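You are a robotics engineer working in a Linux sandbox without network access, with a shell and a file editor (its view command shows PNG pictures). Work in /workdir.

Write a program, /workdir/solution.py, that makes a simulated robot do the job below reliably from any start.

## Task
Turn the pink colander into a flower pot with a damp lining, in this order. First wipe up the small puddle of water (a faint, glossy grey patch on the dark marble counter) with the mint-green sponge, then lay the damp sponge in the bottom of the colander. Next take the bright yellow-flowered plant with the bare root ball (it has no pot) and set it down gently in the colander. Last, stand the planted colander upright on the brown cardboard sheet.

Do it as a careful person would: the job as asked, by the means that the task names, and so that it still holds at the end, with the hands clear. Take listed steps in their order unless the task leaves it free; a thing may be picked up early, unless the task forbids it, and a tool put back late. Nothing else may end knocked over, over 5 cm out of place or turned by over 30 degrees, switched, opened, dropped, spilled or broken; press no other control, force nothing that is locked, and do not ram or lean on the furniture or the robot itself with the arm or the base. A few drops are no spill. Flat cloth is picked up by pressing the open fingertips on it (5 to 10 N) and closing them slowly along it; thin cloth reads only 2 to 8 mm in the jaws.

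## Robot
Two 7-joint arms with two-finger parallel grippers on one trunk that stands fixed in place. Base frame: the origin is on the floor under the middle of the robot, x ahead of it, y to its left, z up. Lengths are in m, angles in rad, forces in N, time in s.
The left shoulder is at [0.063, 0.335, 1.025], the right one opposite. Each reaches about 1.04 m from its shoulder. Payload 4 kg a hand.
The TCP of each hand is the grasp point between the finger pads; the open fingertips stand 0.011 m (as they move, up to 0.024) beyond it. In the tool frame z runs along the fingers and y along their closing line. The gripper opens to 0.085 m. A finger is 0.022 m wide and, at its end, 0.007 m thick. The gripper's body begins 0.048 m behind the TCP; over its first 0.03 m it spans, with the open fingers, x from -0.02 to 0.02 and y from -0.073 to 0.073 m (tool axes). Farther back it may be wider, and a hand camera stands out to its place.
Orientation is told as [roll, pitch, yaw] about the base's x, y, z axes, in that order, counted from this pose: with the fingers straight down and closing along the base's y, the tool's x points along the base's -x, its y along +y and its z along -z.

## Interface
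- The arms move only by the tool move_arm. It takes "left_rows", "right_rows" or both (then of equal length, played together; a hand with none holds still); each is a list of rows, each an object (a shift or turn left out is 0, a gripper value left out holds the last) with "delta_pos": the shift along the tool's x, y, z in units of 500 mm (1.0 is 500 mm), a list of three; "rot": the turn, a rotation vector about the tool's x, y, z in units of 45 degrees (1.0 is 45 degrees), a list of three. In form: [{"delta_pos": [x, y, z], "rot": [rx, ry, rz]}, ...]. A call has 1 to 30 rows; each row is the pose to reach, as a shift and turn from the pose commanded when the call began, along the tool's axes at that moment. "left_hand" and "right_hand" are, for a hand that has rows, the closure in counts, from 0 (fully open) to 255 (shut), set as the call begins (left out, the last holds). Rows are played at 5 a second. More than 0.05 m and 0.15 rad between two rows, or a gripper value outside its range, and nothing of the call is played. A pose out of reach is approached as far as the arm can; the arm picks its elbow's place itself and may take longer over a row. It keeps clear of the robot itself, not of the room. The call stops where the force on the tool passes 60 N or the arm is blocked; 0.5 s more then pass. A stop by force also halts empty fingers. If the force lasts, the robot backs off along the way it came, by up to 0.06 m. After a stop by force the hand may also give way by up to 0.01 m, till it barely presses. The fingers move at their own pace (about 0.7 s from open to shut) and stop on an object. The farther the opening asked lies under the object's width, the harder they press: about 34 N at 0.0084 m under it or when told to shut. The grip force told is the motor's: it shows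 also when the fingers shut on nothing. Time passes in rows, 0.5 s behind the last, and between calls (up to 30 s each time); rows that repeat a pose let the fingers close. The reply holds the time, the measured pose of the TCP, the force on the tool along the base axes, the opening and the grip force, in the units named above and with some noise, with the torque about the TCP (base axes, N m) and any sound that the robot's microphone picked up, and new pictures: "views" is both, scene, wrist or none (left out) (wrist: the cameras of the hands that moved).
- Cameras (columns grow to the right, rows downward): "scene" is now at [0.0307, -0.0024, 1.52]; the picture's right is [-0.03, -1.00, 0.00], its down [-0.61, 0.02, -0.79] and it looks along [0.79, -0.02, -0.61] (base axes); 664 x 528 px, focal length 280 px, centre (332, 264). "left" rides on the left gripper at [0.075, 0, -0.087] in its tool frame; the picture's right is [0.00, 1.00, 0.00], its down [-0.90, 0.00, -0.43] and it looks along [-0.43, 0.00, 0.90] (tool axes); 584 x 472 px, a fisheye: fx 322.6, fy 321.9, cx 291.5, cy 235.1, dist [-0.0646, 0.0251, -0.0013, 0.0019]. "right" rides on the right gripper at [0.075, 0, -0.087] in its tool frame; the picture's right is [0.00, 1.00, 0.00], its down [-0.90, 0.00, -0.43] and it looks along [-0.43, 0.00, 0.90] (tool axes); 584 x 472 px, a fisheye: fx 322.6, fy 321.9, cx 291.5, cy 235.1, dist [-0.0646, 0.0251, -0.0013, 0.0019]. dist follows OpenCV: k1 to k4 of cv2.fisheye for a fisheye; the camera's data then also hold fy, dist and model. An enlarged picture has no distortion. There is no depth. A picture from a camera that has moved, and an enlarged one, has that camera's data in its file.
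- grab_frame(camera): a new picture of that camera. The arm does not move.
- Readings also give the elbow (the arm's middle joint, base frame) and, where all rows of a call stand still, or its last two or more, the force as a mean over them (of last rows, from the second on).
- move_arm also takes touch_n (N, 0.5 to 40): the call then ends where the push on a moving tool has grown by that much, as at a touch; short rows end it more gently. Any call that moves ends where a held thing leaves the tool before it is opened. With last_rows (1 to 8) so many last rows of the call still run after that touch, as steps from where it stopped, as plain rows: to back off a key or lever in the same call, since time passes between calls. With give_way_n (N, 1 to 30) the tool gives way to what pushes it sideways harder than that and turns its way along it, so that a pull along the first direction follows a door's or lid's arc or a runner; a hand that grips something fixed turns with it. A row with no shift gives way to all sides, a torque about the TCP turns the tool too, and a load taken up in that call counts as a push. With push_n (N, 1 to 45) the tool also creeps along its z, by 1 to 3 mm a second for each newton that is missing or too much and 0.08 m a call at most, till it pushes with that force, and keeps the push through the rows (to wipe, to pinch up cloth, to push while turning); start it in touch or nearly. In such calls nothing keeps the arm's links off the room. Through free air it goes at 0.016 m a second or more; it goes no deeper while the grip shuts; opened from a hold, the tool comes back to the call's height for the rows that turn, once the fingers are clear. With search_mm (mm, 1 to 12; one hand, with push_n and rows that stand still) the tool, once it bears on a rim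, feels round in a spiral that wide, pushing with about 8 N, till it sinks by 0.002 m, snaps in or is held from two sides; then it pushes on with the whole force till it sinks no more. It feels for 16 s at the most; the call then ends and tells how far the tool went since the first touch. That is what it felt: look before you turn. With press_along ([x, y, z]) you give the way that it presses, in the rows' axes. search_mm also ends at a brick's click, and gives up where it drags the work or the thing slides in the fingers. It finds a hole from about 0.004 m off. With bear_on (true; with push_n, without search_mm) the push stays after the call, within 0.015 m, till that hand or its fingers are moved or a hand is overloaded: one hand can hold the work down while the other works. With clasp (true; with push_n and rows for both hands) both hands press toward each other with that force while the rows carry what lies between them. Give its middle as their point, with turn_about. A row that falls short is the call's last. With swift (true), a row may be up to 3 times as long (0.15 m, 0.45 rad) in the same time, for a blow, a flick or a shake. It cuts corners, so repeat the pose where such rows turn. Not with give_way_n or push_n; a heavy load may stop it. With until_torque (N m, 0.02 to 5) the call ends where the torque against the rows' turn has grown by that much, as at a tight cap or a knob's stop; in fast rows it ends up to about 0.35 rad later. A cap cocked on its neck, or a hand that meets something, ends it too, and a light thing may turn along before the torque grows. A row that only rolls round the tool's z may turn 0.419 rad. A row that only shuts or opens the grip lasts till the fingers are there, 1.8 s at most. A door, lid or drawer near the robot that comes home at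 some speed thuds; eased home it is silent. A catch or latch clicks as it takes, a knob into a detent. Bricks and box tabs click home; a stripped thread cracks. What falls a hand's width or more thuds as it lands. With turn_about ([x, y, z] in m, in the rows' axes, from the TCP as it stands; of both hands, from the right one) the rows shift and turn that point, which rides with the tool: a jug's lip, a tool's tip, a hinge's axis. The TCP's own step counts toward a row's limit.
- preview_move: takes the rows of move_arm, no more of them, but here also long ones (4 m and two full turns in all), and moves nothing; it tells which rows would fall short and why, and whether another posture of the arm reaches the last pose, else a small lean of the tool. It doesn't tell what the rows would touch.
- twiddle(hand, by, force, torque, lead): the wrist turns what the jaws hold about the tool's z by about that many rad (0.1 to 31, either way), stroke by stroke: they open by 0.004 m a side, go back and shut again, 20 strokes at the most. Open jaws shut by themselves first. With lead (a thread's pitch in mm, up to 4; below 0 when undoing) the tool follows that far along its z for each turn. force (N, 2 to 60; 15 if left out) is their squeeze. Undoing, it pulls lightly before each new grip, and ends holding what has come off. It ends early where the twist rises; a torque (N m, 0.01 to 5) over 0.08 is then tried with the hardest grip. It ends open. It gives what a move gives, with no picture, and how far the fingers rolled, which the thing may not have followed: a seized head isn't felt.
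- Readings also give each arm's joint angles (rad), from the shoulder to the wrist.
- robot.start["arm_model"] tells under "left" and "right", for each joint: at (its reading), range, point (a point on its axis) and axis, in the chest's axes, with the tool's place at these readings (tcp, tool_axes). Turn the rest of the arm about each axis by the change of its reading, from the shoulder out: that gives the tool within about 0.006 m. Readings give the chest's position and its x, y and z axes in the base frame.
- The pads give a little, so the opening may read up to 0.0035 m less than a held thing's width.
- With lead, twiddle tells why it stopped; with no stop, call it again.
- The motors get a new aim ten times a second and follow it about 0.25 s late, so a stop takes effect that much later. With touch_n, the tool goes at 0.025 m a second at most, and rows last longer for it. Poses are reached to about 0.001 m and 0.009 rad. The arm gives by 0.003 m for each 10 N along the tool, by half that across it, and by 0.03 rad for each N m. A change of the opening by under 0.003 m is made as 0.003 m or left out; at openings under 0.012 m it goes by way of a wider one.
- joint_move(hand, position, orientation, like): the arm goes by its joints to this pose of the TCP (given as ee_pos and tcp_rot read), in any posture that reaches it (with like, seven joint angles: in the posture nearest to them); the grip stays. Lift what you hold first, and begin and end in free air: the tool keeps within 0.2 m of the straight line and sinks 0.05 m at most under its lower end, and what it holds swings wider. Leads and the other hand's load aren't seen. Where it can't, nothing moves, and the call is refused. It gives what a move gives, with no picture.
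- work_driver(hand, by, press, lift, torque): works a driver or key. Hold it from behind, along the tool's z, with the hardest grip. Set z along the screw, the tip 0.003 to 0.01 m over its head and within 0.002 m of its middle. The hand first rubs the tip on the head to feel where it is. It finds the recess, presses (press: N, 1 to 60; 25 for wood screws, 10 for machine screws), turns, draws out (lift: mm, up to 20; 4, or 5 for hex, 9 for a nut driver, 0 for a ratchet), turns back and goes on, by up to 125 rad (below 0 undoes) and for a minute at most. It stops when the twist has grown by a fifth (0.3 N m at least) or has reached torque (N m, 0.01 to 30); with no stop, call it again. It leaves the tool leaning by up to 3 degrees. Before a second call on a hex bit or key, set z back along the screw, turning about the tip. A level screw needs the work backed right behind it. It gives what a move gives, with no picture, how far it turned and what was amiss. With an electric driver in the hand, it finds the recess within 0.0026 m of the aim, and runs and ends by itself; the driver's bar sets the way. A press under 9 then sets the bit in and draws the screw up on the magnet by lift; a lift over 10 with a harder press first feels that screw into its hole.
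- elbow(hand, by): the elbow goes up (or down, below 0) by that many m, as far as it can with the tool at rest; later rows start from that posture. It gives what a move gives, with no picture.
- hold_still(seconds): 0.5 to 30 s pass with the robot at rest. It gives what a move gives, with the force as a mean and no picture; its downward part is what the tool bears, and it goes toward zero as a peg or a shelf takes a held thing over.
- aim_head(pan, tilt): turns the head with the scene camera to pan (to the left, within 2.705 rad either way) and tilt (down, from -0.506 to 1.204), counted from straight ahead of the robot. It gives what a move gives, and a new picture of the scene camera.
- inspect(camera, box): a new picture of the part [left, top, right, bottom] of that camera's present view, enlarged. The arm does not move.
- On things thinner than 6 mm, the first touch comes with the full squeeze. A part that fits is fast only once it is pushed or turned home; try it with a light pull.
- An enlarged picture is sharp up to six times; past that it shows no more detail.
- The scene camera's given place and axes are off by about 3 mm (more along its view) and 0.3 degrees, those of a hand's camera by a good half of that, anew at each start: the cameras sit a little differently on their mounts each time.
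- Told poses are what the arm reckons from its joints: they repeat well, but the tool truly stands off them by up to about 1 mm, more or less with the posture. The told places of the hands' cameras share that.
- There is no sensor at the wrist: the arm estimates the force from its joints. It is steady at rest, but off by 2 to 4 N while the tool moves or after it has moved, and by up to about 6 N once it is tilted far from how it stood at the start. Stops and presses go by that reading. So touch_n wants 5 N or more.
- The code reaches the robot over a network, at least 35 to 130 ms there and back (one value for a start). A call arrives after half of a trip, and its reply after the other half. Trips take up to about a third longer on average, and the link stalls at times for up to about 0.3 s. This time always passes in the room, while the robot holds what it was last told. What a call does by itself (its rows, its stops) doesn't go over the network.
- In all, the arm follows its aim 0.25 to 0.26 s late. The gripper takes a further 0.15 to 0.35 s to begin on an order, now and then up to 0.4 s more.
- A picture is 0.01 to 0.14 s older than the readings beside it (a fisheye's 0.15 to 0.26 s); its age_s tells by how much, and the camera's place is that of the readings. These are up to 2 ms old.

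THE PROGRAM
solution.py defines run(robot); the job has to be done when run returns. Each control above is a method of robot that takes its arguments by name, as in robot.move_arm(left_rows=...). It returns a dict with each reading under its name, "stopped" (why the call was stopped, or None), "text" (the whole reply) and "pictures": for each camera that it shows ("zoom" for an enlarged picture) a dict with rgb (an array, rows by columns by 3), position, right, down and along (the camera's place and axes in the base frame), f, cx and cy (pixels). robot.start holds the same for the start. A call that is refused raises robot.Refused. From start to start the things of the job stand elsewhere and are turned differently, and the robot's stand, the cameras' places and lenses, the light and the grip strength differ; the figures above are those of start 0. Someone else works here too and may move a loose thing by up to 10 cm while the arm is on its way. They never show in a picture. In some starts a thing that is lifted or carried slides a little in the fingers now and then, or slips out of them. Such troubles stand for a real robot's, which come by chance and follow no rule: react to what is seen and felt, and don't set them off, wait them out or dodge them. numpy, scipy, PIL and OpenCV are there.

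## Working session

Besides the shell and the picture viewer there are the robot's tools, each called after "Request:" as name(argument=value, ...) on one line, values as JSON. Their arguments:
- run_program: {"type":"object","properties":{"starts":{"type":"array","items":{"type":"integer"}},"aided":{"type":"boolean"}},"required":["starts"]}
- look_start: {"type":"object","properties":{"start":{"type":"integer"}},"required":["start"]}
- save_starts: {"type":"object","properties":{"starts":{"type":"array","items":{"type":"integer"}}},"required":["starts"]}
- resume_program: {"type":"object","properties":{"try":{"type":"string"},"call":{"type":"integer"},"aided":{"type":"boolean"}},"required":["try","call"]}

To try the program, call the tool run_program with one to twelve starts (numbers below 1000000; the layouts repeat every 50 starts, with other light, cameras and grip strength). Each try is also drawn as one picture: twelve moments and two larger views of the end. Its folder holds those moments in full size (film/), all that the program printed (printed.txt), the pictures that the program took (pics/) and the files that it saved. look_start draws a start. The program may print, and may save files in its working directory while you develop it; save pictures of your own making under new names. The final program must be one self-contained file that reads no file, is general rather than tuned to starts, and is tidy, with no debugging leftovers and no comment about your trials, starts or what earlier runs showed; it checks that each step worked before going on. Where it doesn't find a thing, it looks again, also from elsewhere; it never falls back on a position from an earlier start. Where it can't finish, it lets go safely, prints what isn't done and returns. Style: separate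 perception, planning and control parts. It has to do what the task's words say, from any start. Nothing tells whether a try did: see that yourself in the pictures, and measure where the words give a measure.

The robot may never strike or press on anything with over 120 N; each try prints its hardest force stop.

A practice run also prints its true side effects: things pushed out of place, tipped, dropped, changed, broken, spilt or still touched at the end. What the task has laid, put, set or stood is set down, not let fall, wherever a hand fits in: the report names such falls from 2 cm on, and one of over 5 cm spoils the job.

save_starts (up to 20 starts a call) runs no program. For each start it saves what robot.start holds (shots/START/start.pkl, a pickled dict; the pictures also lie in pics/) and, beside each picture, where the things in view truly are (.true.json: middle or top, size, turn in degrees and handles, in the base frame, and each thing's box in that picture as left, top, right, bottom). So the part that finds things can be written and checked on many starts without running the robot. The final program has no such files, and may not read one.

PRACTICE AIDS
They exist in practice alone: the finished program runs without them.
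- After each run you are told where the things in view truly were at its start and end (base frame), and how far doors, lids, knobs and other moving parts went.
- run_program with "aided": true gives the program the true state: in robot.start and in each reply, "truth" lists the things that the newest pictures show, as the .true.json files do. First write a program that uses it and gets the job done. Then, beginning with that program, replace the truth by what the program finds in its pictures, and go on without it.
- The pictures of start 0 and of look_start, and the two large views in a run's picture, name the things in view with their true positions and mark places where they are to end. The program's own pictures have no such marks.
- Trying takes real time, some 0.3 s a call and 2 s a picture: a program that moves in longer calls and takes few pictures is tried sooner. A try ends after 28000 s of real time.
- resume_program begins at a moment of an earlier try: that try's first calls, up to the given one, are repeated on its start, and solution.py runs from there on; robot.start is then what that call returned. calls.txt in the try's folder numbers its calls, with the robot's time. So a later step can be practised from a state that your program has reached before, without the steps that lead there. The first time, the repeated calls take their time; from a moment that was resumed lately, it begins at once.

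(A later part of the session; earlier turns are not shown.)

```bash
cd /workdir; sed -n 1261,1670p solution.py
```

```text
        low = under_leaves(self.load.way[-1])
        if gap(rig.pose(side).point, low.point) > 0.03:
            for goal in (rig.pose(side), low):
                if amid_leaves(rig.look(side)):
                    rig.play(side, [goal.raised_to(HANGING_HEIGHT)], 0.012, 0.05)
        if amid_leaves(rig.look(side)):
            for back in (0.03, 0.07):       # the fingers come to rest on the ball, and then sink beside it
                rig.feel(side, low, touch=12)
                rig.grip(side, JAW_SPAN)
                low = low.backed(back)
                rig.feel(side, low.raised_to(rig.pose(side).point[2] + 0.002), touch=12)
            if amid_leaves(rig.look(side)):
                raise Setback('the plant is still caught on the fingers')
        self.let_go()

    def retreat(self):
        """After a setback: set down anything but the sponge, and draw the hands out of the work."""
        if self.load and self.load.thing == 'colander':
            self.set_colander_down()
        elif self.load and self.load.thing == 'plant':
            if self.holds_plant():
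                self.put_plant_down()
            else:
                self.shed_plant()
        for side in SHOULDER:
            pose = self.rig.pose(side)
            if pose.point[2] < CARRY_HEIGHT + 0.01:
                self.rig.play(side, [pose.backed(0.06).shifted(0.04 * UP)], 0.012)

    def lay_sponge_back(self):
        if self.load and self.load.thing == 'sponge':
            self.rig.travel(self.load.side, self.load.way[0], self.posts())
            self.put_down(self.load.way[-1])

    def give_up(self):
        """Leave the hands empty and clear, as far as that can be done safely."""
        for act in (self.retreat, self.lay_sponge_back, self.clear_hands):
            try:
                act()
            except Setback as setback:
                print(f'Setback: {setback}.')

    # ---- looking

    def posts(self):
        posts = colander_posts(self.colander) if self.colander else []
        return posts + (plant_posts(self.plant) if self.plant else [])

    def free_hands(self):
        return [side for side in SHOULDER if self.load is None or side != self.load.side]

    def views(self):
        """Ever more views of the counter: from the head, then from the free hands."""
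        for pan in (0.0, 0.45, -0.45):
            yield self.rig.look_round(pan)
        for side in self.free_hands():
            for direction in (0.0, -0.7 * OUTWARD[side]):
                self.rig.travel(side, outstretched(side, direction, 0.5, 1.27, 0.75), self.posts())
                view = self.rig.look(side)
                self.rig.park(side, self.posts())
                yield view

    def search(self, name, finder):
        for view in self.views():
            found = finder(view)
            if found is not None:
                return found
        raise Setback(f'the {name} was not found')

    def clear_hands(self):
        for side in self.free_hands():
            self.rig.park(side, self.posts())
            self.rig.open(side)

    def survey(self):
        """Clear the view, and find the colander and the plant, which the arms have to go round."""
        self.clear_hands()
        floor = self.colander.place[2] if self.colander else COUNTER
        rough = self.search('colander', lambda view: find_rim(view, floor=floor))
        view = self.rig.zoom(rough + 0.1 * UP, 0.18)
        place = find_rim(view, rough, floor)
        place = rough if place is None else place
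        self.colander = Spot(place - self.head_error, find_handles(view, place))
        bloom = find_bloom(self.rig.overview)
        self.plant = None if bloom is None else Plant(bloom - BLOOM_REACH * UP, UP)

    def locate_colander(self, side):
        """The colander's exact place, from a hand over it."""
        expected = self.colander.place
        place = find_rim(self.rig.look(side), expected, expected[2])
        if place is None or gap(place, expected) > 0.022:
            raise Setback('the colander has been moved')
        self.colander.place = place
        return place

    def watch_counter(self, side, point):
        """Two views of a place on the counter, from the head and from that hand."""
        heading = bearing(point - SHOULDER[side]) - 0.35 * OUTWARD[side]
        lookout = Pose(point - 0.22 * level(heading) + 0.17 * UP, hand_axes(heading, np.radians(36)))
        self.rig.travel(side, lookout, self.posts())
        return [self.rig.zoom(point, 0.17), self.rig.look(side)]

    def inspect_puddle(self, view):
        """The puddle that this view shows, if it also looks wet from nearby; or None."""
        for rough in wet_patches([view]):
            if wet_patches([view, self.rig.zoom(rough, 0.17)], rough):
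                side = min(SHOULDER, key=lambda arm: gap(SHOULDER[arm], rough))
                patches = wet_patches(self.watch_counter(side, rough), rough)
                self.rig.park(side, self.posts())
                if patches:
                    return patches[0]
        return None

    # ---- the sponge

    def locate_sponge(self, view, near=None):
        """The sponge in the colander, on its bottom or some way up its wall, or else on the counter."""
        for rise in (0.0, 0.012, 0.024):
            inside = find_sponge(view, self.colander.place, COUNTER + LINING_HEIGHT + rise)
            if inside is not None and gap(inside.place, self.colander.place) < 0.07:
                return Spot(inside.place - rise * UP, inside.yaw)       # the fingers feel their way down to it
        return find_sponge(view, near)

    def take_sponge(self):
        rig = self.rig
        sponge = self.search('sponge', self.locate_sponge)
        inside = sponge.place[2] > COUNTER
        plan = plan_sponge_grasp(sponge, [] if inside else self.posts())
        if plan is None:
            raise Setback('no hand can get at the sponge')
        side, grasp = plan
        rig.travel(side, grasp.backed(0.15), self.posts())
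        for height in (0.06, 0.03):
            seen = self.locate_sponge(rig.look(side), sponge.place)
            if seen is None or gap(seen.place, sponge.place) > (0.05 if inside else 0.025):
                raise Setback('the sponge is no longer where it was seen')
            grasp = Pose(seen.place + SPONGE_GRIP * UP, turn('z', wrap(seen.yaw - sponge.yaw, np.pi)) @ grasp.axes)
            sponge = seen
            rig.move(side, grasp.backed(height), step=0.018)
        if rig.feel(side, grasp) and rig.pose(side).point[2] > grasp.point[2] + (0.025 if inside else 0.008):
            raise Setback('the fingers landed on the sponge')
        self.load = Load('sponge', side, [grasp.backed(0.14), grasp])
        rig.grip(side, SPONGE_SQUEEZE)
        rig.move(side, grasp.shifted((0.14 if inside else 0.04) * UP), step=0.014)
        self.check_sponge()

    def check_sponge(self):
        side = self.load.side
        if not sponge_in_jaws(self.rig.look(side), self.rig.pose(side)):
            self.load = None
            raise Setback('the sponge is not in the hand')

    def wipe(self):
        rig = self.rig
        if self.puddle is None:
            self.puddle = self.search('puddle', self.inspect_puddle)
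        if self.load is None:
            self.take_sponge()
        side = self.load.side
        ends = plan_stroke(side, self.puddle, self.posts())
        if ends is None:
            raise Setback('there is no room to wipe')
        across = 0.012 * ends[0].axes[:, 0]
        corners = [ends[0].shifted(across), ends[1].shifted(across), ends[1].shifted(-across), ends[0].shifted(-across)]
        rig.travel(side, corners[0].shifted(0.06 * UP), self.posts())
        rig.move(side, corners[0].shifted(0.025 * UP))
        self.check_sponge()
        if not rig.feel(side, corners[0].shifted(-0.012 * UP), touch=5):
            raise Setback('the sponge did not meet the counter')
        z = rig.pose(side).point[2]
        stopped = rig.play(side, [corner.raised_to(z) for corner in corners[1:]], 0.012, push_n=5)
        if stopped:
            raise Setback(stopped)
        rig.move(side, rig.pose(side).shifted(0.06 * UP), step=0.015)
        self.check_sponge()
        rest = wet_patches(self.watch_counter(side, self.puddle), self.puddle, size=0.014)
        if rest:
            self.puddle = rest[0]
            raise Setback('some water is left')
        self.dry = True

    def line(self):
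        rig = self.rig
        if self.load is None:
            self.take_sponge()
        side = self.load.side
        heading = plan_release_heading('right', self.colander)
        if heading is None:
            raise Setback('the colander is out of reach')
        above = min((Pose(self.colander.place + 0.2 * UP, hand_axes(heading + half)) for half in (0, np.pi)),
                    key=lambda pose: twist(side, pose))
        rig.travel(side, above, self.posts())
        self.check_sponge()
        expected = self.colander.place
        place = self.locate_colander(side)
        self.head_error = self.head_error + expected - place
        down = Pose(place + (LINING_HEIGHT + SPONGE_GRIP) * UP, above.axes)
        rig.move(side, down.shifted(0.09 * UP), down.shifted(0.02 * UP), step=0.015)
        rig.feel(side, down.shifted(-0.012 * UP), touch=5)
        rig.grip(side, SPONGE_WIDTH + 0.012)
        self.load = None
        rig.move(side, down.shifted(0.04 * UP), down.shifted(0.135 * UP), step=0.02)
        lining = find_sponge(rig.look(side), place, COUNTER + LINING_HEIGHT)
        if lining is None or gap(lining.place, place) > 0.01 or abs(wrap(lining.yaw - heading, np.pi)) > 0.3:
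            raise Setback('the sponge does not lie squarely in the bottom of the colander')
        self.lined, self.lining_yaw, self.bench = True, lining.yaw, place

    # ---- the plant

    def inspect_plant(self, view):
        """The plant that this view shows, from closer looks by the head and by one or both hands; or None."""
        rig = self.rig
        near = find_crown(view)
        if near is None:
            return None
        from_head = rig.zoom(near, 0.32)
        best, plant = FAIR_FIT, None
        for side, lookout in plan_lookouts(near, rig.overview.origin):
            rig.travel(side, lookout, self.posts())
            from_hand = rig.look(side)
            rig.park(side, self.posts())
            likeness, seen = find_plant([from_head, from_hand], near, self.colander.place)
            if likeness > best:
                best, plant = likeness, seen
            if best > GOOD_FIT:
                break
        return plant

    def locate_plant(self):
        plant = self.search('plant', self.inspect_plant)
        if plant.tilt < UPRIGHT and gap(plant.ball, self.colander.place) > RIM_RADIUS:
            floor = self.sheet.place[2] if on_sheet(self.sheet, plant.ball, 0.0) else COUNTER
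            plant = Plant(at_height(plant.ball, floor + BALL_HEIGHT / 2), UP)
        self.plant = plant

    def take_plant(self, side, heading, flatter=0.0):
        """Lift the plant by its root ball."""
        rig = self.rig
        rig.travel(side, ball_way(self.plant, heading, flatter)[0], self.posts())
        for _ in range(2):
            plant, fit = fit_ball(rig.look(side), self.plant)
            if fit < (0.3 if plant.tilt > UPRIGHT else 0.4):
                raise Setback('the plant is no longer where it was seen')
            if plant.tilt > UPRIGHT:
                heading += bearing(plant.axis) - bearing(self.plant.axis)
            self.plant, way = plant, ball_way(plant, heading, flatter)
            rig.move(side, way[1])
        rig.feel(side, *way[2:], touch=12)
        rig.expect(side, way[-1])
        self.load = Load('plant', side, way, flatter)
        if not self.grip_ball():
            self.let_go()
            raise Setback('the jaws missed the root ball')
        first, grasp = rig.look(side), rig.pose(side)
        self.load.width = rig.opening(side)
        self.load.slide = lambda: ball_slide(first, rig.look(side), plant, grasp)
        rig.move(side, grasp.shifted(0.012 * UP), step=0.005)
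        rig.move(side, *lift_way(plant, grasp), step=0.016)

    def grip_ball(self):
        """Close the jaws on the root ball and ease them; tells whether there is a ball between them."""
        rig, side = self.rig, self.load.side
        rig.grip(side, BALL_SQUEEZE)
        if rig.opening(side) < BALL_SQUEEZE + BALL_PRELOAD:
            return False
        rig.grip(side, rig.opening(side) - BALL_PRELOAD)
        return True

    def holds_plant(self):
        """Whether the root ball still keeps the jaws apart. In doubt they are closed anew, but not on the crown."""
        rig, side = self.rig, self.load.side
        if rig.opening(side) > rig.asked[side] + 0.0012:
            return True
        return not faces_flowers(rig.look(side)) and self.grip_ball()

    def check_plant(self):
        if not self.holds_plant():
            raise Setback('the plant is not in the hand')
        slide = self.load.slide()
        same_width = abs(self.rig.opening(self.load.side) - self.load.width) < 0.0003
        if not (same_width if slide is None else fit_for_planting(slide)):
            raise Setback('the plant has slid in the jaws')

    def raise_plant(self):
        """Take up a plant that has fallen or stands out of the right hand's reach, and stand it on a bare place."""
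        inside = gap(self.plant.ball, self.colander.place) < RIM_RADIUS
        posts = wall_posts(self.colander) if inside else colander_posts(self.colander)
        for side, heading, flatter in plan_fallen_grasps(self.plant, posts):
            plan = plan_standing_place(side, bare_places(self.rig.overview, self.plant), self.colander)
            if plan is not None:
                break
        else:
            raise Setback('no hand can get at the plant')
        if inside:
            self.lining_yaw = None
        self.take_plant(side, heading, flatter)
        self.load.way = ball_way(*plan)
        self.rig.travel(side, cradled(self.load.way[-1]), colander_posts(self.colander), HAND_WITH_PLANT)
        self.plant = plan[0]
        self.put_plant_down()

    def pot(self):
        rig, side = self.rig, 'right'
        approach = plan_standing_grasp(self.plant, colander_posts(self.colander))
        heading = plan_release_heading(side, self.colander, self.lining_yaw)
        if heading is None:
            raise Setback('the colander is out of reach')
        release = release_pose(self.colander, heading)
        self.take_plant(side, approach)
        self.check_plant()
        rig.move(side, plan_hover(side, rig.pose(side), release), step=0.022, spin=0.05)
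        self.check_plant()
        seen = self.colander.place + self.head_error
        if colander_strays(rig.zoom(seen + 0.08 * UP, 0.27), seen):
            raise Setback('the colander has been moved')
        rig.move(side, release.shifted(0.06 * UP), release.shifted(0.016 * UP), step=0.01, spin=0.04)
        if rig.feel(side, release):
            rig.feel(side, over_rim(release, rig.pose(side).point[2] - release.point[2]), step=0.002)
        if rig.pose(side).point[2] > release.point[2] + 0.004:
            raise Setback('the plant cannot be lowered onto the lining')
        self.check_plant()
        self.leave_plant()

    def leave_plant(self):
        """Open the jaws and draw them out of the colander, so slowly that the plant rights itself against the hand."""
        rig, side = self.rig, self.load.side
        clear = drawn_out(rig.pose(side))
        prop = clear.backed(0.032)
        load, self.load = self.load, None
        self.plant = resting_plant(self.colander.place, np.zeros(2), self.colander.place)
        rig.grip(side, JAW_SPAN)
        rig.move(side, clear, prop, step=0.006, spin=0.03)
        rig.feel(side, prop.shifted(-0.02 * UP), step=0.002)      # a touch on the rim lets the plant settle
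        rig.call('hold_still', seconds=1.0)
        rig.move(side, prop, clear.backed(0.05), step=0.004)
        if not faces_flowers(rig.look(side)):
            self.load = load
            if self.grip_ball():
                raise Setback('the root ball has stuck in the jaws')
            self.let_go()
        rig.move(side, clear.backed(0.13), step=0.012)
        rig.move(side, clear.backed(0.13).shifted(0.1 * UP - 0.02 * level(bearing(clear.axes[:, 2]))))

    # ---- the colander

    def carry_colander(self, goal):
        """Take the colander by its wall, carry it low over the counter, and set it down at the goal."""
        rig = self.rig
        if self.colander.yaw is None:
            self.colander.yaw = bearing(self.colander.place - rig.overview.origin)
        plan = plan_colander_grasp(self.colander, goal, [] if self.planted else plant_posts(self.plant))
        if plan is None:
            raise Setback("no hand can get at the colander's wall")
        side, heading, roll = plan
        grasp = wall_pose(self.colander.place, heading, roll)
        rig.grip(side, 0.045)
        rig.travel(side, grasp.backed(0.12), self.posts())
        grasp = wall_pose(self.locate_colander(side), heading, roll)
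        rig.move(side, grasp.backed(0.06), step=0.015)
        if rig.feel(side, grasp):
            raise Setback("the fingers met the colander's rim")
        self.load = Load('colander', side)
        rig.grip(side, 0.0)
        shut = rig.opening(side)
        for stop, pace in colander_way(grasp, plan_set_down(side, goal, roll)[0]):
            rig.move(side, levelled(stop, rig.opening(side) - shut), step=pace, spin=0.025)
            if rig.opening(side) < 0.0015:
                raise Setback("the colander's wall is not in the jaws")
        self.set_colander_down(goal[2])

    def set_colander_down(self, floor=COUNTER):
        rig, side = self.rig, self.load.side
        pose = rig.pose(side)
        rig.feel(side, pose.raised_to(floor + WALL_GRIP - 0.002), touch=9)
        rig.grip(side, 0.04)
        self.load, self.lining_yaw = None, None
        self.colander = Spot(at_height(pose.point + WALL_RADIUS * level(bearing(pose.axes[:, 2])), floor))
        self.plant = resting_plant(self.colander.place, np.zeros(2), self.colander.place)
        rig.move(side, rig.pose(side).backed(0.08), step=0.012)

    def stand(self):
        self.carry_colander(self.sheet.place)

    def fetch(self):
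        """Bring the colander back to where the hands can work in it."""
        self.carry_colander(self.bench)


def run(robot):
    job = Job(robot)
    tries = Counter()
    while max(tries.values(), default=0) <= ATTEMPTS:
        step = job.next_step        # a setback before the step is known counts as a try at looking
        try:
            step = job.next_step()
            if step is None:
                print('The job is done.')
                return
            if tries[step] < ATTEMPTS:
                step()
        except Setback as setback:
            print(f'Setback: {setback}.')
            job.upset = True
        tries[step] += 1
    job.give_up()
    print('Not done:', '; '.join(job.left_to_do()) + '.')
```

```bash
cd /workdir && cp solution.py work/final_b.py && md5sum solution.py
```

```text
399ed93d4a8f1e05a96724f4cc86a90b  solution.py
```

Request:
run_program(starts=[40,41,42,43,44,45,46,47,48,49], aided=false)

```text
start 40: the program ran to its end; ended at 256 s after 128 calls; force stops 0; side effects: none; picture: runs/067_start40/film.png
truly, at the start (base frame, m): mint sponge middle [0.5, -0.37, 0.922]; colander middle [0.48, 0.038, 0.976], turned 3.0 degrees; yellow kalanchoe middle [0.59, 0.395, 1.023], turned -61.0 degrees; spray card top [0.871, 0.001, 0.913], turned -97.0 degrees
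truly, at the end (base frame, m): mint sponge middle [0.872, 0.005, 0.961]; colander middle [0.873, 0.002, 0.98], turned 26.0 degrees; yellow kalanchoe middle [0.879, 0.016, 1.085], turned -16.0 degrees; spray card top [0.871, 0.001, 0.913], turned -97.0 degrees; lid middle [0.46, -0.8, 1.087], turned 90.0 degrees; rain boot middle [0.23, -0.95, 1.096], turned -70.0 degrees; spray paint can middle [0.46, -0.8, 0.998], turned 90.0 degrees; cream kalanchoe middle [0.501, 0.698, 1.032], turned 90.0 degrees; nursery pot middle [0.514, 0.696, 0.958], turned 90.0 degrees
truly, parts that move: plant mister trigger turns from 0 (shut) to 20 (open) degrees: -0 at the start, -0 to -0 on the way, -0 at the end
The job is done.

start 41: the program ran to its end; ended at 637 s after 310 calls; force stops 0; side effects: none; picture: runs/067_start41/film.png
truly, at the start (base frame, m): mint sponge middle [0.55, -0.32, 0.922]; colander middle [0.543, 0.056, 0.976], turned -79.0 degrees; yellow kalanchoe middle [0.543, 0.387, 1.023], turned 78.0 degrees; spray card top [0.87, 0.15, 0.913], turned 90.0 degrees
truly, at the end (base frame, m): mint sponge middle [0.859, 0.153, 0.961]; colander middle [0.86, 0.151, 0.98], turned -79.0 degrees; yellow kalanchoe middle [0.876, 0.141, 1.083], turned -120.0 degrees; spray card top [0.87, 0.15, 0.913], turned 90.0 degrees; rain boot middle [0.28, -0.9, 1.096], turned -70.0 degrees; lid middle [0.51, -0.75, 1.087], turned 90.0 degrees; spray paint can middle [0.51, -0.75, 0.998], turned 90.0 degrees
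truly, parts that move: kitchen scale tare button slides from 0 (shut) to 2 (open) mm: -0 at the start, -0 to -0 on the way, -0 at the end; plant mister trigger turns from 0 (shut) to 20 (open) degrees: -0 at the start, -0 to -0 on the way, -0 at the end
Setback: the plant has slid in the jaws.
Setback: the plant has slid in the jaws.
Setback: the plant has slid in the jaws.
Setback: stopped in row 1 (right hand): the held thing left the tool; the commanded pose is now the measured one.
Setback: stopped in row 6 (left hand): the held thing left the tool; the commanded pose is now the measured one.
The job is done.

start 42: the program ran to its end; ended at 253 s after 129 calls; force stops 0; side effects: none; picture: runs/067_start42/film.png
truly, at the start (base frame, m): mint sponge middle [0.45, -0.37, 0.922]; colander middle [0.474, -0.072, 0.976], turned 88.0 degrees; yellow kalanchoe middle [0.496, 0.316, 1.023], turned 168.0 degrees; spray card top [0.819, 0.116, 0.913], turned -102.0 degrees
truly, at the end (base frame, m): mint sponge middle [0.813, 0.115, 0.961]; colander middle [0.814, 0.114, 0.98], turned 83.0 degrees; yellow kalanchoe middle [0.815, 0.096, 1.082], turned 175.0 degrees; spray card top [0.819, 0.116, 0.913], turned -102.0 degrees; lid middle [0.41, -0.8, 1.087], turned 90.0 degrees; rain boot middle [0.18, -0.95, 1.096], turned -70.0 degrees; spray paint can middle [0.41, -0.8, 0.998], turned 90.0 degrees; cream kalanchoe middle [0.451, 0.698, 1.032], turned 90.0 degrees; nursery pot middle [0.464, 0.696, 0.958], turned 90.0 degrees; nursery pot middle [0.464, 0.585, 0.958], turned 90.0 degrees; leopard print shoe middle [0.46, -0.66, 0.931], turned 65.0 degrees; flower box middle [0.525, 0.696, 0.979], turned 90.0 degrees
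truly, parts that move: plant mister trigger turns from 0 (shut) to 20 (open) degrees: -0 at the start, -0 to -0 on the way, -0 at the end
The job is done.

start 43: the program ran to its end; ended at 258 s after 131 calls; force stops 0; side effects: none; picture: runs/067_start43/film.png
truly, at the start (base frame, m): mint sponge middle [0.45, -0.37, 0.922]; colander middle [0.397, -0.088, 0.976], turned 89.0 degrees; yellow kalanchoe middle [0.472, 0.396, 1.023], turned -65.0 degrees; spray card top [0.805, 0.121, 0.913], turned -5.0 degrees
truly, at the end (base frame, m): mint sponge middle [0.797, 0.12, 0.961]; colander middle [0.797, 0.115, 0.98], turned 83.0 degrees; yellow kalanchoe middle [0.811, 0.123, 1.085], turned -43.0 degrees; spray card top [0.805, 0.121, 0.913], turned -5.0 degrees; lid middle [0.41, -0.8, 1.087], turned 90.0 degrees; rain boot middle [0.18, -0.95, 1.096], turned -70.0 degrees; spray paint can middle [0.41, -0.8, 0.998], turned 90.0 degrees; cream kalanchoe middle [0.451, 0.698, 1.032], turned 90.0 degrees; nursery pot middle [0.464, 0.696, 0.958], turned 90.0 degrees; nursery pot middle [0.464, 0.585, 0.958], turned 90.0 degrees; nursery pot middle [0.464, 0.807, 0.958], turned 90.0 degrees; leopard print shoe middle [0.46, -0.66, 0.931], turned 65.0 degrees; flower box middle [0.525, 0.696, 0.979], turned 90.0 degrees
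truly, parts that move: plant mister trigger turns from 0 (shut) to 20 (open) degrees: -0 at the start, -0 to -0 on the way, -0 at the end; kitchen scale tare button slides from 0 (shut) to 2 (open) mm: -0 at the start, -0 to -0 on the way, -0 at the end
The job is done.

start 44: the program ran to its end; ended at 265 s after 129 calls; force stops 0; side effects: none; picture: runs/067_start44/film.png
truly, at the start (base frame, m): mint sponge middle [0.5, -0.42, 0.922]; colander middle [0.478, -0.125, 0.976], turned 75.0 degrees; yellow kalanchoe middle [0.61, 0.351, 1.023], turned 40.0 degrees; spray card top [0.808, 0.02, 0.913], turned -94.0 degrees
truly, at the end (base frame, m): mint sponge middle [0.809, 0.021, 0.961]; colander middle [0.809, 0.02, 0.98], turned 74.0 degrees; yellow kalanchoe middle [0.792, 0.03, 1.083], turned 61.0 degrees; spray card top [0.808, 0.02, 0.913], turned -94.0 degrees; lid middle [0.46, -0.85, 1.087], turned 90.0 degrees; rain boot middle [0.23, -1.0, 1.096], turned -70.0 degrees; spray paint can middle [0.46, -0.85, 0.998], turned 90.0 degrees; cream kalanchoe middle [0.501, 0.648, 1.032], turned 90.0 degrees; orange mini rose middle [0.503, 0.768, 1.043], turned 90.0 degrees; nursery pot middle [0.514, 0.646, 0.958], turned 90.0 degrees; nursery pot middle [0.514, 0.757, 0.958], turned 90.0 degrees
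truly, parts that move: plant mister trigger turns from 0 (shut) to 20 (open) degrees: -0 at the start, -0 to -0 on the way, -0 at the end; left wall cupboard door turns from 0 (shut) to 108 (open) degrees: 0 at the start, 0 to 0 on the way, 0 at the end
The job is done.

start 45: the program ran to its end; ended at 254 s after 128 calls; force stops 0; side effects: none; picture: runs/067_start45/film.png
truly, at the start (base frame, m): mint sponge middle [0.5, -0.42, 0.922]; colander middle [0.464, -0.08, 0.976], turned -72.0 degrees; yellow kalanchoe middle [0.677, 0.226, 1.023], turned 12.0 degrees; spray card top [0.864, -0.115, 0.913], turned -88.0 degrees
truly, at the end (base frame, m): mint sponge middle [0.86, -0.113, 0.961]; colander middle [0.86, -0.111, 0.98], turned -67.0 degrees; yellow kalanchoe middle [0.842, -0.107, 1.083], turned 85.0 degrees; spray card top [0.864, -0.115, 0.913], turned -88.0 degrees; lid middle [0.46, -0.85, 1.087], turned 90.0 degrees; rain boot middle [0.23, -1.0, 1.096], turned -70.0 degrees; spray paint can middle [0.46, -0.85, 0.998], turned 90.0 degrees; cream kalanchoe middle [0.501, 0.648, 1.032], turned 90.0 degrees; orange mini rose middle [0.503, 0.768, 1.043], turned 90.0 degrees; nursery pot middle [0.514, 0.646, 0.958], turned 90.0 degrees; nursery pot middle [0.514, 0.757, 0.958], turned 90.0 degrees
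truly, parts that move: plant mister trigger turns from 0 (shut) to 20 (open) degrees: -0 at the start, -0 to -0 on the way, -0 at the end; kitchen scale tare button slides from 0 (shut) to 2 (open) mm: -0 at the start, -0 to -0 on the way, -0 at the end; right wall cupboard door turns from 0 (shut) to 108 (open) degrees: 0 at the start, 0 to 0 on the way, 0 at the end
The job is done.

start 46: the program ran to its end; ended at 479 s after 236 calls; force stops 0; side effects: none; picture: runs/067_start46/film.png
truly, at the start (base frame, m): mint sponge middle [0.55, -0.42, 0.922]; colander middle [0.571, -0.056, 0.976], turned -85.0 degrees; yellow kalanchoe middle [0.558, 0.301, 1.023], turned 157.0 degrees; spray card top [0.902, 0.053, 0.913], turned -95.0 degrees
truly, at the end (base frame, m): mint sponge middle [0.891, 0.063, 0.961]; colander middle [0.894, 0.064, 0.98], turned -82.0 degrees; yellow kalanchoe middle [0.914, 0.06, 1.083], turned -102.0 degrees; spray card top [0.901, 0.053, 0.913], turned -95.0 degrees; rain boot middle [0.28, -1.0, 1.096], turned -70.0 degrees; lid middle [0.51, -0.85, 1.087], turned 90.0 degrees; spray paint can middle [0.51, -0.85, 0.998], turned 90.0 degrees; cream kalanchoe middle [0.551, 0.648, 1.032], turned 90.0 degrees
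truly, parts that move: left wall cupboard door turns from 0 (shut) to 108 (open) degrees: 0 at the start, 0 to 0 on the way, 0 at the end; plant mister trigger turns from 0 (shut) to 20 (open) degrees: -0 at the start, -0 to -0 on the way, -0 at the end
The job is done.

start 47: the program ran to its end; ended at 265 s after 128 calls; force stops 0; side effects: none; picture: runs/067_start47/film.png
truly, at the start (base frame, m): mint sponge middle [0.55, -0.32, 0.922]; colander middle [0.526, -0.084, 0.976], turned -165.0 degrees; yellow kalanchoe middle [0.511, 0.292, 1.023], turned -43.0 degrees; spray card top [0.87, 0.069, 0.913], turned 90.0 degrees
truly, at the end (base frame, m): mint sponge middle [0.877, 0.071, 0.961]; colander middle [0.876, 0.068, 0.98], turned -153.0 degrees; yellow kalanchoe middle [0.884, 0.08, 1.085], turned -26.0 degrees; spray card top [0.87, 0.069, 0.913], turned 90.0 degrees; rain boot middle [0.28, -0.9, 1.096], turned -70.0 degrees; lid middle [0.51, -0.75, 1.087], turned 90.0 degrees; spray paint can middle [0.51, -0.75, 0.998], turned 90.0 degrees
The job is done.

start 48: the program ran to its end; ended at 258 s after 130 calls; force stops 0; side effects: none; picture: runs/067_start48/film.png
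truly, at the start (base frame, m): mint sponge middle [0.45, -0.32, 0.922]; colander middle [0.398, 0.055, 0.976], turned 96.0 degrees; yellow kalanchoe middle [0.538, 0.364, 1.023], turned 41.0 degrees; spray card top [0.79, 0.092, 0.913], turned -1.0 degrees
truly, at the end (base frame, m): mint sponge middle [0.784, 0.096, 0.961]; colander middle [0.786, 0.097, 0.98], turned 96.0 degrees; yellow kalanchoe middle [0.769, 0.103, 1.084], turned 84.0 degrees; spray card top [0.79, 0.092, 0.913], turned -1.0 degrees; lid middle [0.41, -0.75, 1.087], turned 90.0 degrees; rain boot middle [0.18, -0.9, 1.096], turned -70.0 degrees; spray paint can middle [0.41, -0.75, 0.998], turned 90.0 degrees; cream kalanchoe middle [0.451, 0.748, 1.032], turned 90.0 degrees; nursery pot middle [0.464, 0.635, 0.958], turned 90.0 degrees; nursery pot middle [0.464, 0.746, 0.958], turned 90.0 degrees; leopard print shoe middle [0.46, -0.61, 0.931], turned 65.0 degrees; nursery pot middle [0.464, 0.857, 0.958], turned 90.0 degrees; flower box middle [0.525, 0.746, 0.979], turned 90.0 degrees
truly, parts that move: left wall cupboard door turns from 0 (shut) to 108 (open) degrees: 0 at the start, 0 to 0 on the way, 0 at the end; plant mister trigger turns from 0 (shut) to 20 (open) degrees: -0 at the start, -0 to -0 on the way, -0 at the end
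The job is done.

start 49: the program ran to its end; ended at 850 s after 430 calls; force stops 0; side effects: none; picture: runs/067_start49/film.png
truly, at the start (base frame, m): mint sponge middle [0.55, -0.42, 0.922]; colander middle [0.543, -0.038, 0.976], turned 165.0 degrees; yellow kalanchoe middle [0.646, 0.324, 1.023], turned 34.0 degrees; spray card top [0.895, 0.087, 0.913], turned -89.0 degrees
truly, at the end (base frame, m): mint sponge middle [0.523, -0.043, 0.968]; colander middle [0.553, -0.043, 0.976], turned -177.0 degrees; yellow kalanchoe middle [0.587, 0.364, 1.023], turned 35.0 degrees; spray card top [0.895, 0.087, 0.913], turned -89.0 degrees; rain boot middle [0.28, -1.0, 1.096], turned -70.0 degrees; lid middle [0.51, -0.85, 1.087], turned 90.0 degrees; spray paint can middle [0.51, -0.85, 0.998], turned 90.0 degrees; cream kalanchoe middle [0.551, 0.648, 1.032], turned 90.0 degrees
truly, parts that move: plant mister trigger turns from 0 (shut) to 20 (open) degrees: -0 at the start, -0 to -0 on the way, -0 at the end; kitchen scale tare button slides from 0 (shut) to 2 (open) mm: -0 at the start, -0 to -0 on the way, -0 at the end
Setback: the plant cannot be lowered onto the lining.
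Setback: the plant has slid in the jaws.
Setback: no hand can get at the sponge.
Setback: no hand can get at the sponge.
Setback: no hand can get at the sponge.
Setback: no hand can get at the sponge.
Setback: no hand can get at the sponge.
Setback: no hand can get at the sponge.
Setback: no hand can get at the sponge.
Setback: no hand can get at the sponge.
Setback: no hand can get at the sponge.
Setback: no hand can get at the sponge.
Setback: no hand can get at the sponge.
Setback: no hand can get at the sponge.
Setback: no hand can get at the sponge.
Setback: no hand can get at the sponge.
Not done: set the plant in the colander; stand the colander on the cardboard.
```

```bash
cd /workdir/runs/067_start49; ls; cat calls.txt | cut -c1-170 | sed -n 75,260p
```

```text
calls.txt
film
film.png
pics
printed.txt
solution.py
75 144.8 s inspect
76 150.7 s move_arm
77 152.5 s move_arm
78 154.3 s move_arm
79 160.8 s move_arm
80 163.3 s move_arm
81 163.3 s grab_frame
82 166.3 s move_arm
83 169.0 s move_arm
84 170.3 s move_arm
85 176.5 s move_arm
86 180.7 s move_arm
87 182.2 s joint_move
88 186.2 s joint_move
89 190.3 s joint_move
90 191.3 s aim_head
91 191.6 s inspect
92 192.8 s aim_head
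93 193.9 s aim_head
94 194.0 s inspect
95 197.1 s joint_move
96 200.1 s joint_move
97 200.1 s grab_frame
98 203.2 s joint_move
99 206.1 s joint_move
100 210.8 s joint_move
101 214.3 s joint_move
102 216.5 s joint_move
103 216.6 s grab_frame
104 218.7 s move_arm
105 218.7 s grab_frame
106 219.6 s move_arm
107 224.6 s move_arm
108 226.3 s move_arm
109 227.7 s move_arm
110 227.7 s grab_frame
111 228.9 s move_arm
112 232.7 s move_arm
113 232.7 s grab_frame
114 235.8 s move_arm
115 235.9 s grab_frame
116 239.0 s move_arm
117 241.8 s move_arm
118 243.2 s move_arm
119 249.7 s move_arm
120 250.5 s move_arm
121 252.8 s move_arm
122 254.5 s joint_move
123 258.1 s joint_move
124 261.8 s joint_move
125 262.8 s aim_head
126 263.1 s inspect
127 264.2 s aim_head
128 265.4 s aim_head
129 265.5 s inspect
130 268.6 s joint_move
131 271.5 s joint_move
132 271.6 s grab_frame
133 274.6 s joint_move
134 277.6 s joint_move
135 282.4 s joint_move
136 286.1 s joint_move
137 288.4 s joint_move
138 288.5 s grab_frame
139 290.6 s move_arm
140 290.6 s grab_frame
141 291.5 s move_arm
142 296.5 s move_arm
143 298.4 s move_arm
144 299.8 s move_arm
145 299.8 s grab_frame
146 301.0 s move_arm
147 304.6 s move_arm
148 304.6 s grab_frame
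149 310.0 s move_arm
150 310.0 s grab_frame
151 311.1 s inspect
152 316.2 s move_arm
153 318.2 s move_arm
154 319.0 s move_arm
155 319.1 s grab_frame
156 321.8 s move_arm
157 325.1 s move_arm
158 328.0 s move_arm
159 329.6 s hold_still
160 332.8 s move_arm
161 332.8 s grab_frame
162 335.2 s move_arm
163 337.3 s move_arm
164 340.4 s move_arm
165 343.0 s joint_move
166 345.5 s joint_move
167 350.1 s joint_move
168 351.1 s aim_head
169 351.3 s inspect
170 352.5 s aim_head
171 353.7 s aim_head
172 353.7 s inspect
173 358.7 s joint_move
174 358.8 s grab_frame
175 363.7 s joint_move
176 366.5 s move_arm
177 369.3 s joint_move
178 371.9 s joint_move
179 371.9 s grab_frame
180 374.1 s move_arm
181 377.7 s move_arm
182 379.9 s move_arm
183 381.1 s move_arm
184 382.9 s move_arm
185 385.8 s move_arm
186 389.1 s move_arm
187 393.8 s move_arm
188 397.6 s move_arm
189 400.2 s move_arm
190 402.9 s move_arm
191 405.3 s move_arm
192 408.4 s joint_move
193 411.3 s joint_move
194 413.4 s move_arm
195 414.5 s aim_head
196 414.7 s inspect
197 415.9 s aim_head
198 417.1 s aim_head
199 417.1 s inspect
200 421.5 s joint_move
201 421.6 s grab_frame
202 425.9 s joint_move
203 427.2 s aim_head
204 428.6 s aim_head
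205 428.7 s inspect
206 433.0 s joint_move
207 433.0 s grab_frame
208 437.3 s joint_move
209 438.6 s aim_head
210 440.0 s aim_head
211 440.1 s inspect
212 444.3 s joint_move
213 444.3 s grab_frame
214 448.5 s joint_move
215 451.4 s move_arm
216 454.3 s joint_move
217 457.2 s joint_move
218 457.3 s grab_frame
219 459.4 s move_arm
220 463.0 s move_arm
221 465.1 s move_arm
222 466.9 s move_arm
223 469.6 s move_arm
224 471.5 s move_arm
225 475.6 s move_arm
226 479.0 s move_arm
227 482.5 s move_arm
228 485.0 s move_arm
229 488.6 s move_arm
230 490.9 s move_arm
231 494.0 s joint_move
232 497.1 s joint_move
233 499.2 s move_arm
234 500.3 s aim_head
235 500.5 s inspect
236 501.7 s aim_head
237 502.9 s aim_head
238 503.0 s inspect
239 507.7 s joint_move
240 507.8 s grab_frame
241 512.5 s joint_move
242 520.7 s joint_move
243 523.9 s joint_move
244 524.0 s grab_frame
245 526.3 s move_arm
246 526.4 s grab_frame
247 527.5 s move_arm
248 532.5 s move_arm
249 534.2 s move_arm
250 535.6 s move_arm
251 535.6 s grab_frame
252 536.8 s move_arm
253 539.4 s move_arm
254 540.9 s joint_move
255 544.8 s joint_move
256 549.2 s joint_move
257 551.2 s move_arm
258 551.2 s grab_frame
259 553.3 s move_arm
260 556.3 s move_arm
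```

View /workdir/runs/067_start49/film.png

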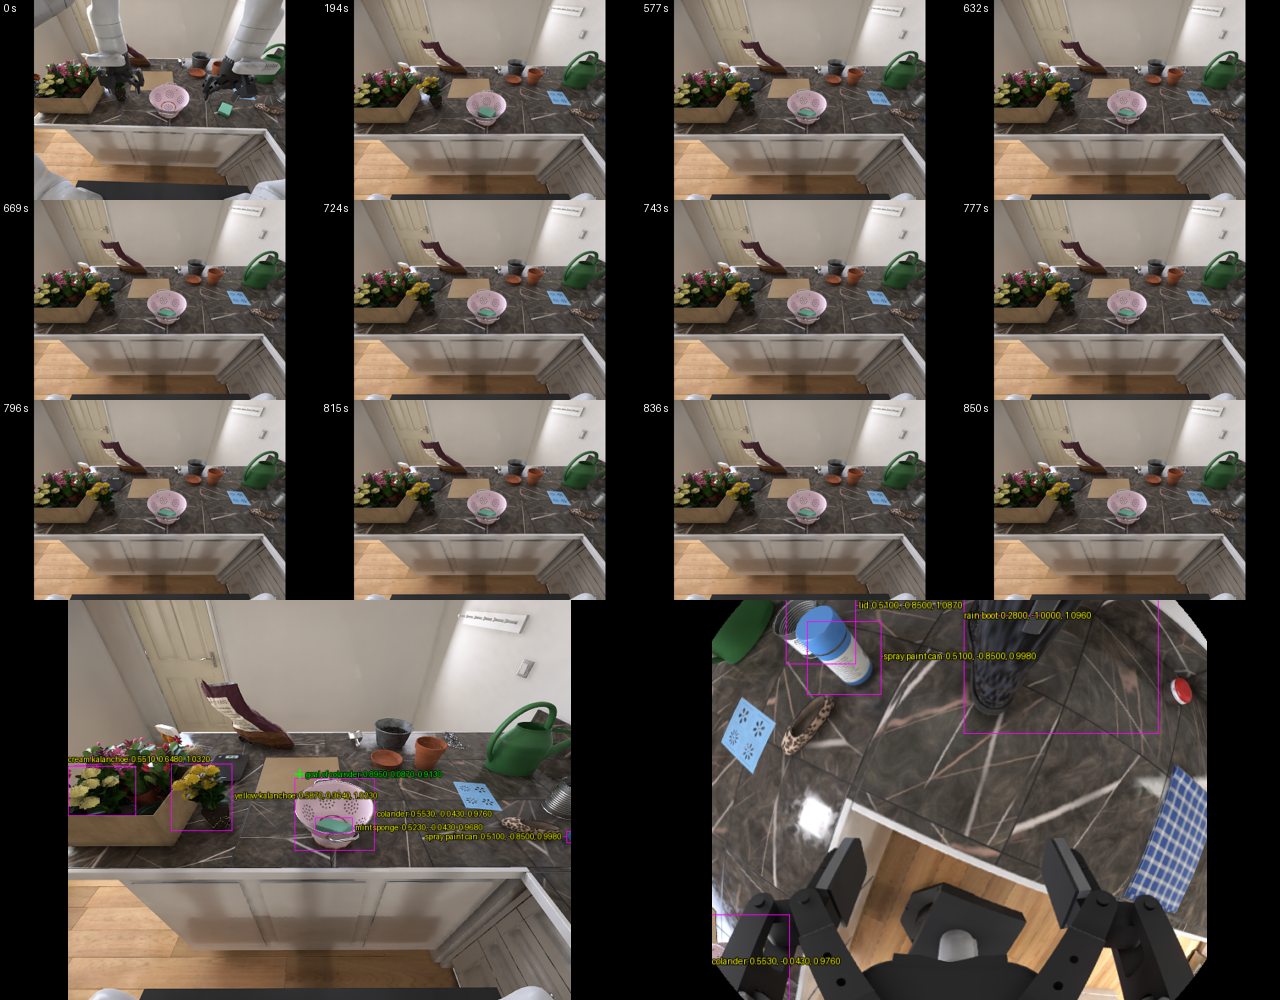

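```bash
cd /workdir/work; cat t38.py; ls ../runs/067_start49/pics | grep png | tr '\n' ' '; cat dev.py; cat x7.py; cat build.sh
```

```text
import sys,glob,os,numpy as np
from PIL import Image
from data import sheet
d='/workdir/runs/'+sys.argv[1]
F=[f for f in sorted(glob.glob(d+'/pics/*.png')) if int(sys.argv[2])<=int(os.path.basename(f)[:3])<=int(sys.argv[3]) and any(k in os.path.basename(f) for k in sys.argv[4].split(','))]
print(len(F))
F=F[:30]
sheet([np.array(Image.open(f).convert('RGB')) for f in F],6,320,[os.path.basename(f)[:-4] for f in F])
000_left.png 000_right.png 000_scene.png 006_scene.png 007_zoom.png 008_scene.png 009_zoom.png 013_zoom.png 014_right.png 018_scene.png 021_right.png 024_right.png 030_right.png 034_right.png 039_right.png 042_zoom.png 043_right.png 044_scene.png 045_zoom.png 049_right.png 050_right.png 056_right.png 061_scene.png 062_zoom.png 063_scene.png 064_scene.png 065_zoom.png 069_left.png 077_right.png 079_right.png 085_right.png 089_right.png 091_right.png 092_zoom.png 100_right.png 112_scene.png 113_zoom.png 114_scene.png 115_scene.png 116_zoom.png 119_left.png 126_right.png 129_right.png 134_right.png 138_right.png 140_right.png 151_scene.png 152_zoom.png 153_scene.png 154_scene.png 155_zoom.png 158_left.png 165_right.png 167_right.png 173_right.png 176_right.png 178_right.png 179_zoom.png 184_right.png 190_right.png 199_scene.png 200_zoom.png 201_scene.png 202_scene.png 203_zoom.png 205_right.png 210_left.png 228_scene.png 229_zoom.png 230_scene.png 231_scene.png 232_zoom.png 234_left.png 236_scene.png 237_scene.png 238_zoom.png 240_left.png 242_scene.png 243_scene.png 244_zoom.png 246_left.png 251_left.png 269_scene.png 270_zoom.png 271_scene.png 272_scene.png 273_zoom.png 275_right.png 279_right.png 281_right.png 287_right.png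 294_right.png 303_scene.png 304_zoom.png 305_scene.png 306_scene.png 307_zoom.png 310_left.png 313_scene.png 314_scene.png 315_zoom.png 316_scene.png 317_scene.png 318_zoom.png 321_left.png 324_scene.png 325_scene.png 326_zoom.png 327_scene.png 328_scene.png 329_zoom.png 332_left.png 335_scene.png 336_scene.png 337_zoom.png 338_scene.png 339_scene.png 340_zoom.png 343_left.png 346_scene.png 347_scene.png 348_zoom.png 349_scene.png 350_scene.png 351_zoom.png 354_left.png 357_scene.png 358_scene.png 359_zoom.png 360_scene.png 361_scene.png 362_zoom.png 365_left.png 368_scene.png 369_scene.png 370_zoom.png 371_scene.png 372_scene.png 373_zoom.png 376_left.png 379_scene.png 380_scene.png 381_zoom.png 382_scene.png 383_scene.png 384_zoom.png 387_left.png 390_scene.png 391_scene.png 392_zoom.png 393_scene.png 394_scene.png 395_zoom.png 398_left.png 401_scene.png 402_scene.png 403_zoom.png 404_scene.png 405_scene.png 406_zoom.png 409_left.png 412_scene.png 413_scene.png 414_zoom.png 415_scene.png 416_scene.png 417_zoom.png 420_left.png 423_scene.png 424_scene.png 425_zoom.png 426_scene.png 427_scene.png 428_zoom.png 431_left.png 434_scene.png 435_scene.png 436_zoom.png 437_scene.png 438_scene.png 439_zoom.png 442_left.png 445_scene.png 446_scene.png 447_zoom.png 448_scene.png 449_scene.png 450_zoom.png 453_left.png 456_scene.png 457_scene.png 458_zoom.png 459_scene.png 460_scene.png 461_zoom.png 464_left.png 

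# dev only
import json as _json, sys as _sys
class _Spy:
    def __init__(s, robot):
        s.__dict__.update(_r=robot, log=[], truth={t['name']: t for t in robot.start.get('truth', [])}, tag='', n=0, steps=[], trace=open('trace.txt', 'w'))
    def __getattr__(s, k):
        f = getattr(s._r, k)
        if not callable(f) or k == 'Refused':
            return f
        def call(**kw):
            fr = _sys._getframe(1); names = []
            while fr:
                if isinstance(fr.f_locals.get('self'), Job): names.append(fr.f_code.co_name)
                fr = fr.f_back
            s.tag = '.'.join(names[::-1]).replace('next_step.', '')
            s.n += 1; s.steps.append(s.tag.split('.')[0])
            try: r = f(**kw)
            except s._r.Refused as e:
                print(s.n, s.tag, k, 'REFUSED', e, kw, file=s.trace, flush=True); raise
            for t in r.get('truth', []):
                s.truth[t['name']] = t
            o = [s.n, r.get('t'), s.tag, k]
            for h in ('left', 'right'):
                if h + '_rows' in kw or kw.get('hand') == h:
                    o += [h[0], r.get(h + '_ee_pos'), 'F', r.get(h + '_wrist_force'), 'w', r.get(h + '_grip_width'), 'g', r.get(h + '_gripper_force'), 'q', np.round(r.get(h + '_joint angles', 0), 1).tolist()]
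            if k in ('move_arm', 'joint_move'):
                o += ['|'] + [f"{n[:2]}{t['centre']} {t.get('yaw', '')} t{t.get('tilt', '')}" for n, t in s.truth.items() if n in {'survey': [], 'wipe': ['mint sponge'], 'line': ['mint sponge', 'colander']}.get(s.tag.split('.')[0], ['colander', 'yellow kalanchoe'])]
            if r.get('stopped'): o += ['STOP', r['stopped'][:90]]
            if 'sound' in str(list(r)): o += [v for kk, v in r.items() if 'sound' in kk]
            print(*o, file=s.trace, flush=True)
            for cam, p in (r.get('pictures') or {}).items():
                s.log.append(dict(cam=cam, of=kw.get('camera', cam), tag=s.tag, n=s.n, t=r.get('t'), pos=[float(x) for x in p['position']], f=float(p['f']), truth=dict(s.truth),
                                  state={k: v for k, v in r.items() if k.endswith(('ee_pos', 'tcp_rot', 'grip_width'))}))
            if r.get('pictures'):
                _json.dump(s.log, open('piclog.json', 'w'))
            return r
        return call
_run = run
_seen = []
def print(*a, **k):
    import builtins
    if 'file' in k: return builtins.print(*a, **k)
    if str(a[0]).startswith('   at'):
        if _seen.count(_seen[-1]) < 3: builtins.print(_seen[-1][9:].replace('; the commanded pose is now the measured one', ''), a[0].strip())
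    elif str(a[0]).startswith('Setback'): _seen.append(a[0])
    else: builtins.print(*a, **k)
def run(robot):
    global SPY
    SPY = _Spy(robot)
    _run(SPY)
    T = SPY.truth
    print('steps', *[k for k, _ in __import__('itertools').groupby(t for t in SPY.steps if t in ('wipe', 'line', 'pot', 'raise_plant', 'stand', 'fetch', 'retreat', 'give_up', 'survey')) if k != 'survey'])
    if T: print('END', *[f"{n[:3]}{T[n]['centre']} t{T[n].get('tilt')}" for n in ('mint sponge', 'colander', 'yellow kalanchoe')])

_init = Job.__init__
def _preset(self, robot):
    _init(self, robot)
    self.dry = self.lined = True
    self.rig.look_round()
    T = SPY.truth
    self.bench = at_height(T['colander']['centre'], COUNTER)
    C = np.array(T['mint sponge']['corners']) if 'mint sponge' in T else None
    self.lining_yaw = np.radians(55)
    if C is not None:
        self.lining_yaw = bearing(max([C[1] - C[0], C[2] - C[1]], key=np.linalg.norm))
    self.head_error = find_rim(self.rig.zoom(self.bench + 0.1 * UP, 0.18), self.bench) - self.bench
Job.__init__ = _preset
#!/bin/sh
cd /workdir/work && cat src/a_head.py src/b_see.py src/c_plan.py src/d_ctl.py src/e_job.py "$@" > ../solution.py && python -c "import ast;ast.parse(open('../solution.py').read())" && wc -l ../solution.py
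```

```bash
cd /workdir/work; python t38.py 067_start49 50 318 zoom
```

```text
20
```

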